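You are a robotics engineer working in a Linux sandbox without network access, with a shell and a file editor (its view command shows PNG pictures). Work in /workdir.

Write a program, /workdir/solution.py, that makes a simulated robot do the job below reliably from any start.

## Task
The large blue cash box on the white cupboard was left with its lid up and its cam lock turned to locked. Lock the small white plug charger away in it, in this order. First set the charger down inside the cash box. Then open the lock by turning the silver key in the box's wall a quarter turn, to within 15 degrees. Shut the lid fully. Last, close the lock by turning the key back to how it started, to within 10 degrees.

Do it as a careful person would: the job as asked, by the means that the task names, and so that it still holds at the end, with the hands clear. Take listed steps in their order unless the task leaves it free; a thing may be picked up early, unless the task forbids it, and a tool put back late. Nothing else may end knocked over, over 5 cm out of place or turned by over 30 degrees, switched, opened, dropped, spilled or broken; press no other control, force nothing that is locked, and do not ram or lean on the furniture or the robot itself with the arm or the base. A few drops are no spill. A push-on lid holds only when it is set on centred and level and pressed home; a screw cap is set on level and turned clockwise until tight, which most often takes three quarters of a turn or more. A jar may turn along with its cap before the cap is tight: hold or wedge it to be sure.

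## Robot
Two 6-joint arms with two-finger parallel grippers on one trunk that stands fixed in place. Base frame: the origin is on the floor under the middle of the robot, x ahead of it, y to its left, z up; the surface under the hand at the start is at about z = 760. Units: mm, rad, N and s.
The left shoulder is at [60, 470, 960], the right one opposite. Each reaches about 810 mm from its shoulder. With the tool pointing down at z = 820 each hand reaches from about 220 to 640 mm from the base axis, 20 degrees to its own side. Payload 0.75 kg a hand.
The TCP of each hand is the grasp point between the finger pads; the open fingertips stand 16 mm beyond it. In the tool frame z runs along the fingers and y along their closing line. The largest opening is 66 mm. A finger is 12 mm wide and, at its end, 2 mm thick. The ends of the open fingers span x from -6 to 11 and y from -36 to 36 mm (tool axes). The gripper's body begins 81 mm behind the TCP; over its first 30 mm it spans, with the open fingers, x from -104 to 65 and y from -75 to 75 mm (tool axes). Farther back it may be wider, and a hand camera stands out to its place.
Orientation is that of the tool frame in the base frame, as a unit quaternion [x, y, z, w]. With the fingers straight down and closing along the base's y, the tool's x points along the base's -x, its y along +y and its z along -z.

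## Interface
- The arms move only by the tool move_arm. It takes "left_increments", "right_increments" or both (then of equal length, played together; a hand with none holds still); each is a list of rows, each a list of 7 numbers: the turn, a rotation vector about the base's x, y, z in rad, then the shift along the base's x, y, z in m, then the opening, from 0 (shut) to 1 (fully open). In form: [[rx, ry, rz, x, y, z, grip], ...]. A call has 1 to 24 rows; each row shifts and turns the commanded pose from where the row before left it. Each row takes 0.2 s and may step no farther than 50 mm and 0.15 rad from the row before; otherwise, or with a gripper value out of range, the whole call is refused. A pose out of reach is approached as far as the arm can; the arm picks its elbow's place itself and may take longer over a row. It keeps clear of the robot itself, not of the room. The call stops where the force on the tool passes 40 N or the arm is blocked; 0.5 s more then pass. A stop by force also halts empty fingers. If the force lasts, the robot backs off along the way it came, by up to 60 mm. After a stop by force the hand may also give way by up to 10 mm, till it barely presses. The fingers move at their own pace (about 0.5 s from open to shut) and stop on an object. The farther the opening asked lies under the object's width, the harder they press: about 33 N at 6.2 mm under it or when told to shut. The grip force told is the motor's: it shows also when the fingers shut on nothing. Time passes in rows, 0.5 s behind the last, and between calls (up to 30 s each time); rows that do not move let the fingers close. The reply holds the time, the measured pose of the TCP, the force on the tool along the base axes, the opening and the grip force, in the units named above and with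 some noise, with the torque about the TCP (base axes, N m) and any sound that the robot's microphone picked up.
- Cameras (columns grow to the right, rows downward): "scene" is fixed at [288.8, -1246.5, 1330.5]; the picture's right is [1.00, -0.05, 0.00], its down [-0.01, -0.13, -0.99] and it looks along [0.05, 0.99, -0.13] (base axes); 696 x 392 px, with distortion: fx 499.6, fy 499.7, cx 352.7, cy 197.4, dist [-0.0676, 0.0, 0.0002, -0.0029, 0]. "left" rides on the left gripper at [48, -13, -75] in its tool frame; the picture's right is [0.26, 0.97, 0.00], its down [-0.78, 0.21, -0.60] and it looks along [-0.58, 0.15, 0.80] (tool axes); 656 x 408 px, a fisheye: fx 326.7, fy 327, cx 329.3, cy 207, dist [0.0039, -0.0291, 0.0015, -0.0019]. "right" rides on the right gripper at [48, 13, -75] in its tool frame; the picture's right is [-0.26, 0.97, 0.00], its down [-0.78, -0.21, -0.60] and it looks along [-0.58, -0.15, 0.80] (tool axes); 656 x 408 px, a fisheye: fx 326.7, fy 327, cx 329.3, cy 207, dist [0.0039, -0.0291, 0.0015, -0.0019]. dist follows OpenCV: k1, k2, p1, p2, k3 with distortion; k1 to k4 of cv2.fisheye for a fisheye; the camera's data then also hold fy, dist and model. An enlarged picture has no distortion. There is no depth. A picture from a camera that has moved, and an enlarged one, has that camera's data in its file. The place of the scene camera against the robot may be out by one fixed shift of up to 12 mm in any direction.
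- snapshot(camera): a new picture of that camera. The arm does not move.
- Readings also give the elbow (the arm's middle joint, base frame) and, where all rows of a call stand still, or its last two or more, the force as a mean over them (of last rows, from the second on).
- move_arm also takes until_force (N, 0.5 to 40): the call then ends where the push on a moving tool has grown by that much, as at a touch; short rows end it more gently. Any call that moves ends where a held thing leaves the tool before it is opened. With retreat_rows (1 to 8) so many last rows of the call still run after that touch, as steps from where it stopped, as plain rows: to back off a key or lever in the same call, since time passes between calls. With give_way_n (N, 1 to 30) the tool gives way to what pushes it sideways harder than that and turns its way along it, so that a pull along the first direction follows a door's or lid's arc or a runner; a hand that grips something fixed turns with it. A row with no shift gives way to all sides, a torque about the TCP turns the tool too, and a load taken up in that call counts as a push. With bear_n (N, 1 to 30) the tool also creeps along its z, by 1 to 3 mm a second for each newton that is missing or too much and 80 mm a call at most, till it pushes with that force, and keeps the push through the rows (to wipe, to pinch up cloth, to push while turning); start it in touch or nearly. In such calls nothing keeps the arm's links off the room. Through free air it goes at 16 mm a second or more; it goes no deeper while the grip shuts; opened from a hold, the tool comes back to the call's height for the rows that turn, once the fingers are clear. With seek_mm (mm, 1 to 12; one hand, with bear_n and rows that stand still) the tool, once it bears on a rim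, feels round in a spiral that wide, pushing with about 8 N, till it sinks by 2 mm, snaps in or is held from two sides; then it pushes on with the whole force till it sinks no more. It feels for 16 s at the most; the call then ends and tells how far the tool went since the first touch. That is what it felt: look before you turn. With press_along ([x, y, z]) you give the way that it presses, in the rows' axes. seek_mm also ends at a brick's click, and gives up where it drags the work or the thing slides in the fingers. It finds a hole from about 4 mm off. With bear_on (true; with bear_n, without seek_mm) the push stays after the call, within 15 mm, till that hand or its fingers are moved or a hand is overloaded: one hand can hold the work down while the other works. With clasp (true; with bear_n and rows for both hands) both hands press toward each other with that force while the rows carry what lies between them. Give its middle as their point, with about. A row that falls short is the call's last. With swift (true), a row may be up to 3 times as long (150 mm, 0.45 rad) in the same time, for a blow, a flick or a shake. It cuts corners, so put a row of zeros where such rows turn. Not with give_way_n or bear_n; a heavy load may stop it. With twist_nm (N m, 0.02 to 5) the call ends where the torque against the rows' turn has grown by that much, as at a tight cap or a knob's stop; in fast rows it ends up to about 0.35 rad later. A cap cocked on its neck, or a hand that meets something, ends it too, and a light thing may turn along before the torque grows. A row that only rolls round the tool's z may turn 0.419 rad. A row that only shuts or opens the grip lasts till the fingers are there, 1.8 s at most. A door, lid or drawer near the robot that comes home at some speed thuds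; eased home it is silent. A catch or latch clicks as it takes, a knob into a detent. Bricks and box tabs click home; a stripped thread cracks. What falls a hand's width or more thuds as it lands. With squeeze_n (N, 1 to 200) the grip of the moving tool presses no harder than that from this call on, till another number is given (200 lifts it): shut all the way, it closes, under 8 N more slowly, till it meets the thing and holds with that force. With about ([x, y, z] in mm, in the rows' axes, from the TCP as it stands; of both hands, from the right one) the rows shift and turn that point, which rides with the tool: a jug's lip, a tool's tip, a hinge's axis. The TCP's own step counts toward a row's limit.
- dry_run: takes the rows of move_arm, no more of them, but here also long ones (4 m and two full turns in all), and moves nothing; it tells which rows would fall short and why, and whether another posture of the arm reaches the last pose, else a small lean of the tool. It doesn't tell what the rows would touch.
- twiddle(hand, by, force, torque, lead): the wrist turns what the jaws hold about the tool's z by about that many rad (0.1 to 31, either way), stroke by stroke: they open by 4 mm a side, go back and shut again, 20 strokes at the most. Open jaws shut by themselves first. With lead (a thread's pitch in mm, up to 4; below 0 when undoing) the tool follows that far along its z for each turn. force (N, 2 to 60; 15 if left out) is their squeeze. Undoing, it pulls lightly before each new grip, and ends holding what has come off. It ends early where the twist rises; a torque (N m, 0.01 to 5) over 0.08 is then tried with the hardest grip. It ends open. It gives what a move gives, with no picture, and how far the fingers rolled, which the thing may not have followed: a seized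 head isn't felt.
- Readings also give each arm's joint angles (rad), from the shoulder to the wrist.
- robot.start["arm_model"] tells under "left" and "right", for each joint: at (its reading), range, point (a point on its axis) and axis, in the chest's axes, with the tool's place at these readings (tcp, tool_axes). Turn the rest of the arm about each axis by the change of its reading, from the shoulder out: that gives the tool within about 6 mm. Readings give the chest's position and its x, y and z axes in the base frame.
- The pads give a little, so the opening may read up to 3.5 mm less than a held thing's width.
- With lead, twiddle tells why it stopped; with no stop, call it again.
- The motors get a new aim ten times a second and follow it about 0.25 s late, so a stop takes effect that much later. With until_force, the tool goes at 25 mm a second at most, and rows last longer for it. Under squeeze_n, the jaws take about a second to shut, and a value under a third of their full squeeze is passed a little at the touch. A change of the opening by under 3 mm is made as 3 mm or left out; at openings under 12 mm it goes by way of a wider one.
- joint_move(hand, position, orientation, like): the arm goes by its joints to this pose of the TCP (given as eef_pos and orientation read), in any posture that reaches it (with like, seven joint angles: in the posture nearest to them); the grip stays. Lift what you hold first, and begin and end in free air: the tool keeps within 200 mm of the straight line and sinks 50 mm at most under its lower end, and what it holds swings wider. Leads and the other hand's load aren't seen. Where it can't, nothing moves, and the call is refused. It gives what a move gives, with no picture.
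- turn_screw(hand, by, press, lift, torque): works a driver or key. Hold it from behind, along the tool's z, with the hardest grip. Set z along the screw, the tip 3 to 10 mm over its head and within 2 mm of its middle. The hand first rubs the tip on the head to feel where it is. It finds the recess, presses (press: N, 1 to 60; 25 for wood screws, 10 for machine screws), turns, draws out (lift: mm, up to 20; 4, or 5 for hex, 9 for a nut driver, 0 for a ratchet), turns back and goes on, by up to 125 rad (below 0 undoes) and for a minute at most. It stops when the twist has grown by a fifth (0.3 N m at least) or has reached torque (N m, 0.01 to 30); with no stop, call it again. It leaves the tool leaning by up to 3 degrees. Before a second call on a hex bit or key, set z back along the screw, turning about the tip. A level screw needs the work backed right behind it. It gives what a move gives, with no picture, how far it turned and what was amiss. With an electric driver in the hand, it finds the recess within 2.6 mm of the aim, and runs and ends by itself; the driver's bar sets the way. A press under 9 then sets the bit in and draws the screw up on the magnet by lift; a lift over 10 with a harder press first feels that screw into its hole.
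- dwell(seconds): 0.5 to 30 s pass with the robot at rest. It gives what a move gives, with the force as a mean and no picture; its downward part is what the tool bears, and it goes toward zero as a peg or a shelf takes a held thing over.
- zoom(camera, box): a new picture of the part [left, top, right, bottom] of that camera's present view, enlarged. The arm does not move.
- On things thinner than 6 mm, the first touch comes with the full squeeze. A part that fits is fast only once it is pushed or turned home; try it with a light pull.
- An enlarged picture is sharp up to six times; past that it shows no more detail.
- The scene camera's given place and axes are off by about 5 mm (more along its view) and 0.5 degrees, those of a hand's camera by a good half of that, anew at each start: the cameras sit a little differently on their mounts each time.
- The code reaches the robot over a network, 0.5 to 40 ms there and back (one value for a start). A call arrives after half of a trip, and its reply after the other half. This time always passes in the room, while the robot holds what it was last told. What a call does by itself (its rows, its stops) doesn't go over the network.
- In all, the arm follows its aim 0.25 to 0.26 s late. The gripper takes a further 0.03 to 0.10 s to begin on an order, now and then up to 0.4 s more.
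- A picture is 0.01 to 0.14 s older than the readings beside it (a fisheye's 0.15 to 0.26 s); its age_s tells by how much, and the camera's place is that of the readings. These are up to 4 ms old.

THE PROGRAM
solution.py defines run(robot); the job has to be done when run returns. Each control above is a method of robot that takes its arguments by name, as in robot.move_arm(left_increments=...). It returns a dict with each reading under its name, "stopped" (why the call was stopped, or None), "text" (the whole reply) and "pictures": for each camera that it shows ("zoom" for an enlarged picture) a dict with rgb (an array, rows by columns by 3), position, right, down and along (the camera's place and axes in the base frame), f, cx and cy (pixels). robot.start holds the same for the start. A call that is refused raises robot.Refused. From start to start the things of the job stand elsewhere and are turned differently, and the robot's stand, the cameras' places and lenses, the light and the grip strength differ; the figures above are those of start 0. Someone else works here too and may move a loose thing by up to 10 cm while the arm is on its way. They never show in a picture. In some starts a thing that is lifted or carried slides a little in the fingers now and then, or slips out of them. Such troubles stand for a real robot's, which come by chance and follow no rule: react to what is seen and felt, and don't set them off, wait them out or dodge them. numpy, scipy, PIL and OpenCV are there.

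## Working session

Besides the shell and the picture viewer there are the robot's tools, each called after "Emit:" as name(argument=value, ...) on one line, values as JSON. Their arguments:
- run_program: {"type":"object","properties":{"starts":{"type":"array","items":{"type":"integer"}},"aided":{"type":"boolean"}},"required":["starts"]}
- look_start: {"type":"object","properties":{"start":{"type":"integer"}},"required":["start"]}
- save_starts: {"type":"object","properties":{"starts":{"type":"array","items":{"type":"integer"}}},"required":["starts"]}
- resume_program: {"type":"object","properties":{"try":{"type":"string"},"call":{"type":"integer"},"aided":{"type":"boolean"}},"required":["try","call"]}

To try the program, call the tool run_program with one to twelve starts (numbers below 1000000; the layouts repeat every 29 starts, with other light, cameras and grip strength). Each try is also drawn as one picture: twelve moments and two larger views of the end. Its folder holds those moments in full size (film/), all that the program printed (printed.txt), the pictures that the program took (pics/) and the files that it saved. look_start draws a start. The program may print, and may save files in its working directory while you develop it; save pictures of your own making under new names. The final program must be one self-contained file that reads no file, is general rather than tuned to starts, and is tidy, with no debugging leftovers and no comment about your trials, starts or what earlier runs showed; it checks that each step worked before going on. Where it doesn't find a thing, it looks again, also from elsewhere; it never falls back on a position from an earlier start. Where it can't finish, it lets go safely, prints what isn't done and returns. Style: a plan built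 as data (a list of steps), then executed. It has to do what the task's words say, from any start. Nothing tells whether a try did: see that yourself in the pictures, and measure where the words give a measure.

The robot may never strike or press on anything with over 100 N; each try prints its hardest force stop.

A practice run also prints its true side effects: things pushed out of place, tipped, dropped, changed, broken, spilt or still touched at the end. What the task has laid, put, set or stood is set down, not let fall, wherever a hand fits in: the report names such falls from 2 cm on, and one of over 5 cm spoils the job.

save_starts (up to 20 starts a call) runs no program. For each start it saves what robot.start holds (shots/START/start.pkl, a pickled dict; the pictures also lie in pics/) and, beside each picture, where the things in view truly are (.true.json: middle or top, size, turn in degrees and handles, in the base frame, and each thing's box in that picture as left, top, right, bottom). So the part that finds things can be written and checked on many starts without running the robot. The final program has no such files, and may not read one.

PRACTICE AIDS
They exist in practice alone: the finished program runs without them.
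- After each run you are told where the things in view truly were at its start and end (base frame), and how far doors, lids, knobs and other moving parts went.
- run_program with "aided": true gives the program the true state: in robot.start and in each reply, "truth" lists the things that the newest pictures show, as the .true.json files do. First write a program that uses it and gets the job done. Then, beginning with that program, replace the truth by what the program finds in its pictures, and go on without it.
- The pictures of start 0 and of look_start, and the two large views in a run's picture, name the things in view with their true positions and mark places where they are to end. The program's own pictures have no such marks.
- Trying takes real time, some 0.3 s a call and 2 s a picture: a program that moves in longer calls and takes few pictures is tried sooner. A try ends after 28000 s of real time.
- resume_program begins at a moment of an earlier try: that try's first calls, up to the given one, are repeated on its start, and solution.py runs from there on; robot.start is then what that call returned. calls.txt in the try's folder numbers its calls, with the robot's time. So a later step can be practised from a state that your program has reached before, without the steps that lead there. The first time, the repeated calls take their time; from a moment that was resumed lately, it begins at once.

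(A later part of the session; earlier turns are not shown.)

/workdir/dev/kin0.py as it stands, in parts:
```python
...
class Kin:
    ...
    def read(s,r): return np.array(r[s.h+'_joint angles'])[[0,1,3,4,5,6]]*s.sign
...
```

View /workdir/dev/p.png

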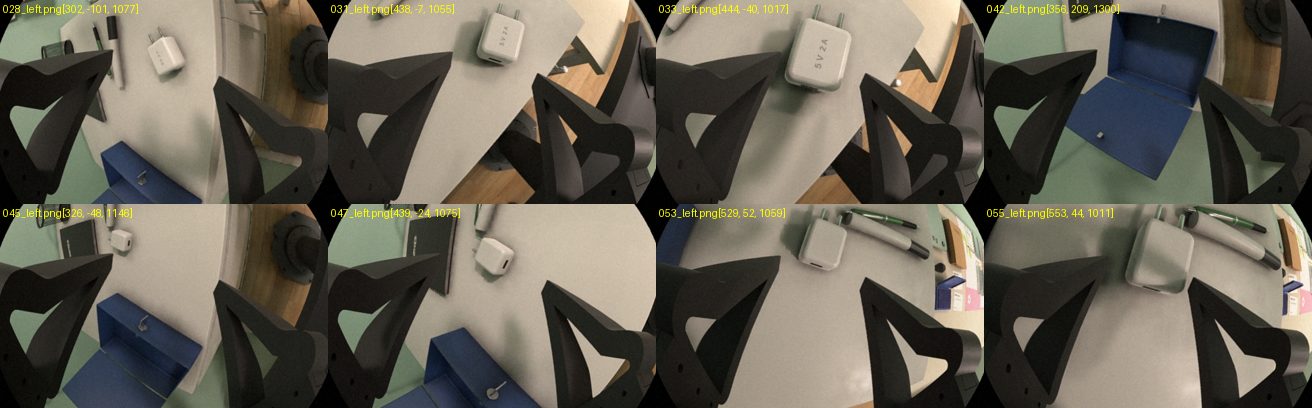

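View /workdir/runs/039_start118/film.png

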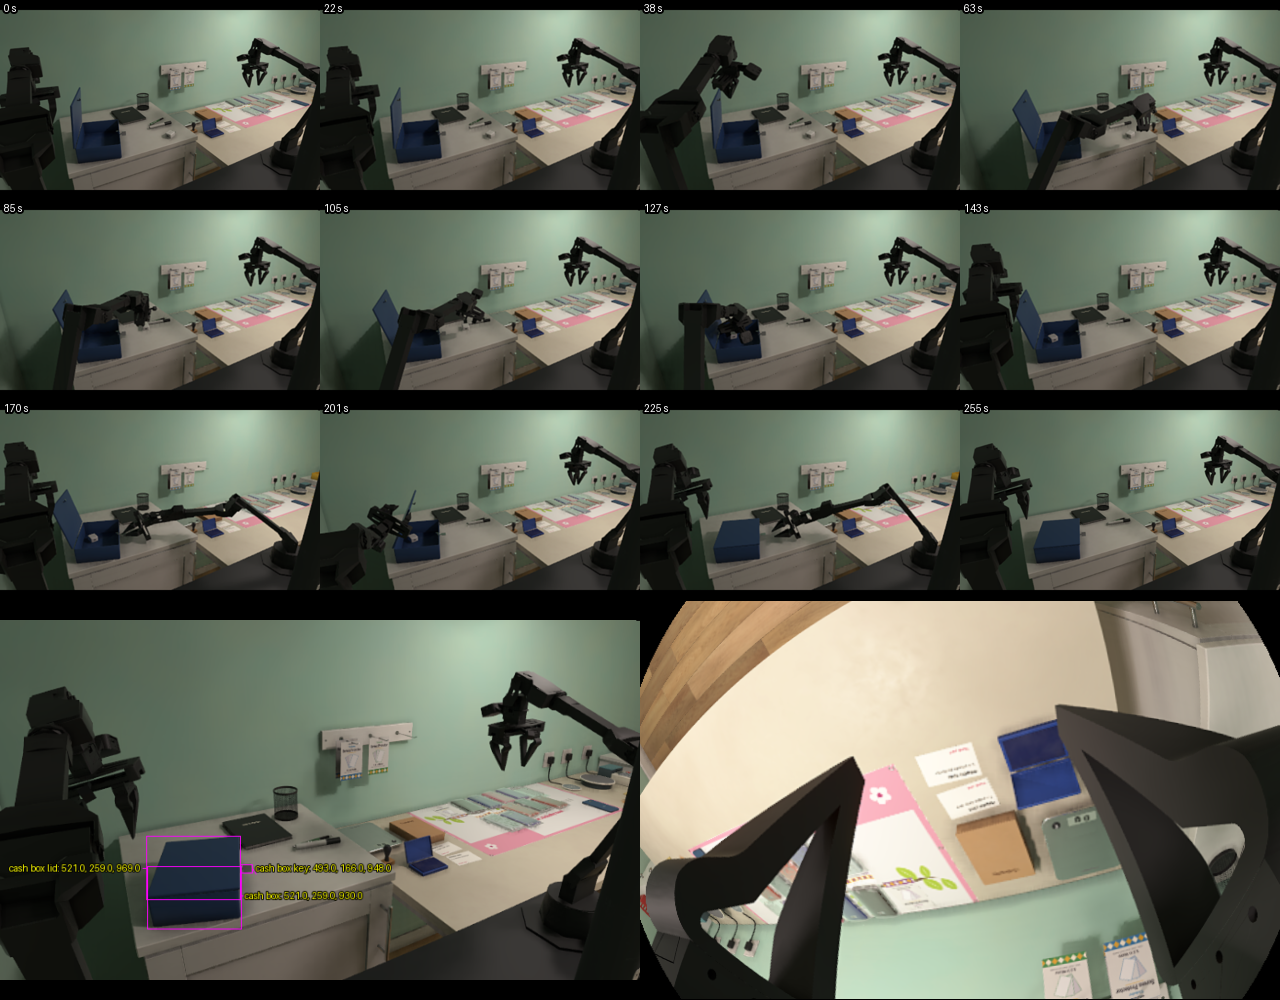

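```bash
cd /workdir && md5sum solution.py && wc -l solution.py && python3 -c "import ast;ast.parse(open('solution.py').read());print('ok')" && grep -nE "open\(|pickle|truth|imwrite|np\.save|np\.load" solution.py | head; tail -60 solution.py
```

```text
65b9eb4429e9391fc66cf2454727b5cb  solution.py
1520 solution.py
ok
1470:    def lock_is_open(self):
        if arm.gap > 18:
            raise Failure("the fingers did not close on the key's bow")
        self.slide(poses.at(np.s_[3:-2]), 120)
        arm.grip(KEY_GAP)
        self.slide(poses.at(np.s_[-2:]))

    def open_lock(self):
        self.turn_key(KEY_OPEN)

    def lock_is_open(self):
        return abs(self.key_angle() - KEY_OPEN) < 10 * DEG

    def close_lock(self):
        self.turn_key(KEY_LOCKED)

    def lock_is_closed(self):
        return abs(self.key_angle() - KEY_LOCKED) < 6 * DEG and self.sight.lid < LID_SHUT


# ---------------------------------------------------------------- the plan

Step = namedtuple("Step", "goal action check tries")

PLAN = [
    Step("find the cash box", Job.find_box, Job.box_is_found, 3),
    Step("see the box with the other hand", Job.gauge_other_hand, Job.box_is_seen, 4),
    Step("tip the lid back to its stop", Job.tip_lid_back, Job.lid_leans_back, 4),
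    Step("set the charger down in the box", Job.stow_charger, Job.charger_is_inside, 10),
    Step("have the key within reach", Job.draw_box_near, Job.lid_leans_back, 3),
    Step("open the lock", Job.open_lock, Job.lock_is_open, 5),
    Step("shut the lid", Job.shut_lid, Job.lid_is_shut, 4),
    Step("close the lock", Job.close_lock, Job.lock_is_closed, 5),
    Step("take the hands clear", Job.finish, Job.hands_are_clear, 3),
]


def carry_out(job, step):
    """Tries a step until its check is passed, and tells whether it was."""
    for _ in range(step.tries):
        try:
            step.action(job)
            if step.check(job):
                return True
            print(f"{step.goal}: the check was not passed")
        except Failure as failure:
            print(f"{step.goal}: {failure}")
        with contextlib.suppress(Failure):
            job.recover()
    return False


def run(robot):
    job = Job(robot)
    for number, step in enumerate(PLAN):
        if not carry_out(job, step):
            with contextlib.suppress(Failure):
                job.finish()
            print("Not done:", "; ".join(each.goal for each in PLAN[number:]))
            return
    print("The charger is locked away.")
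```

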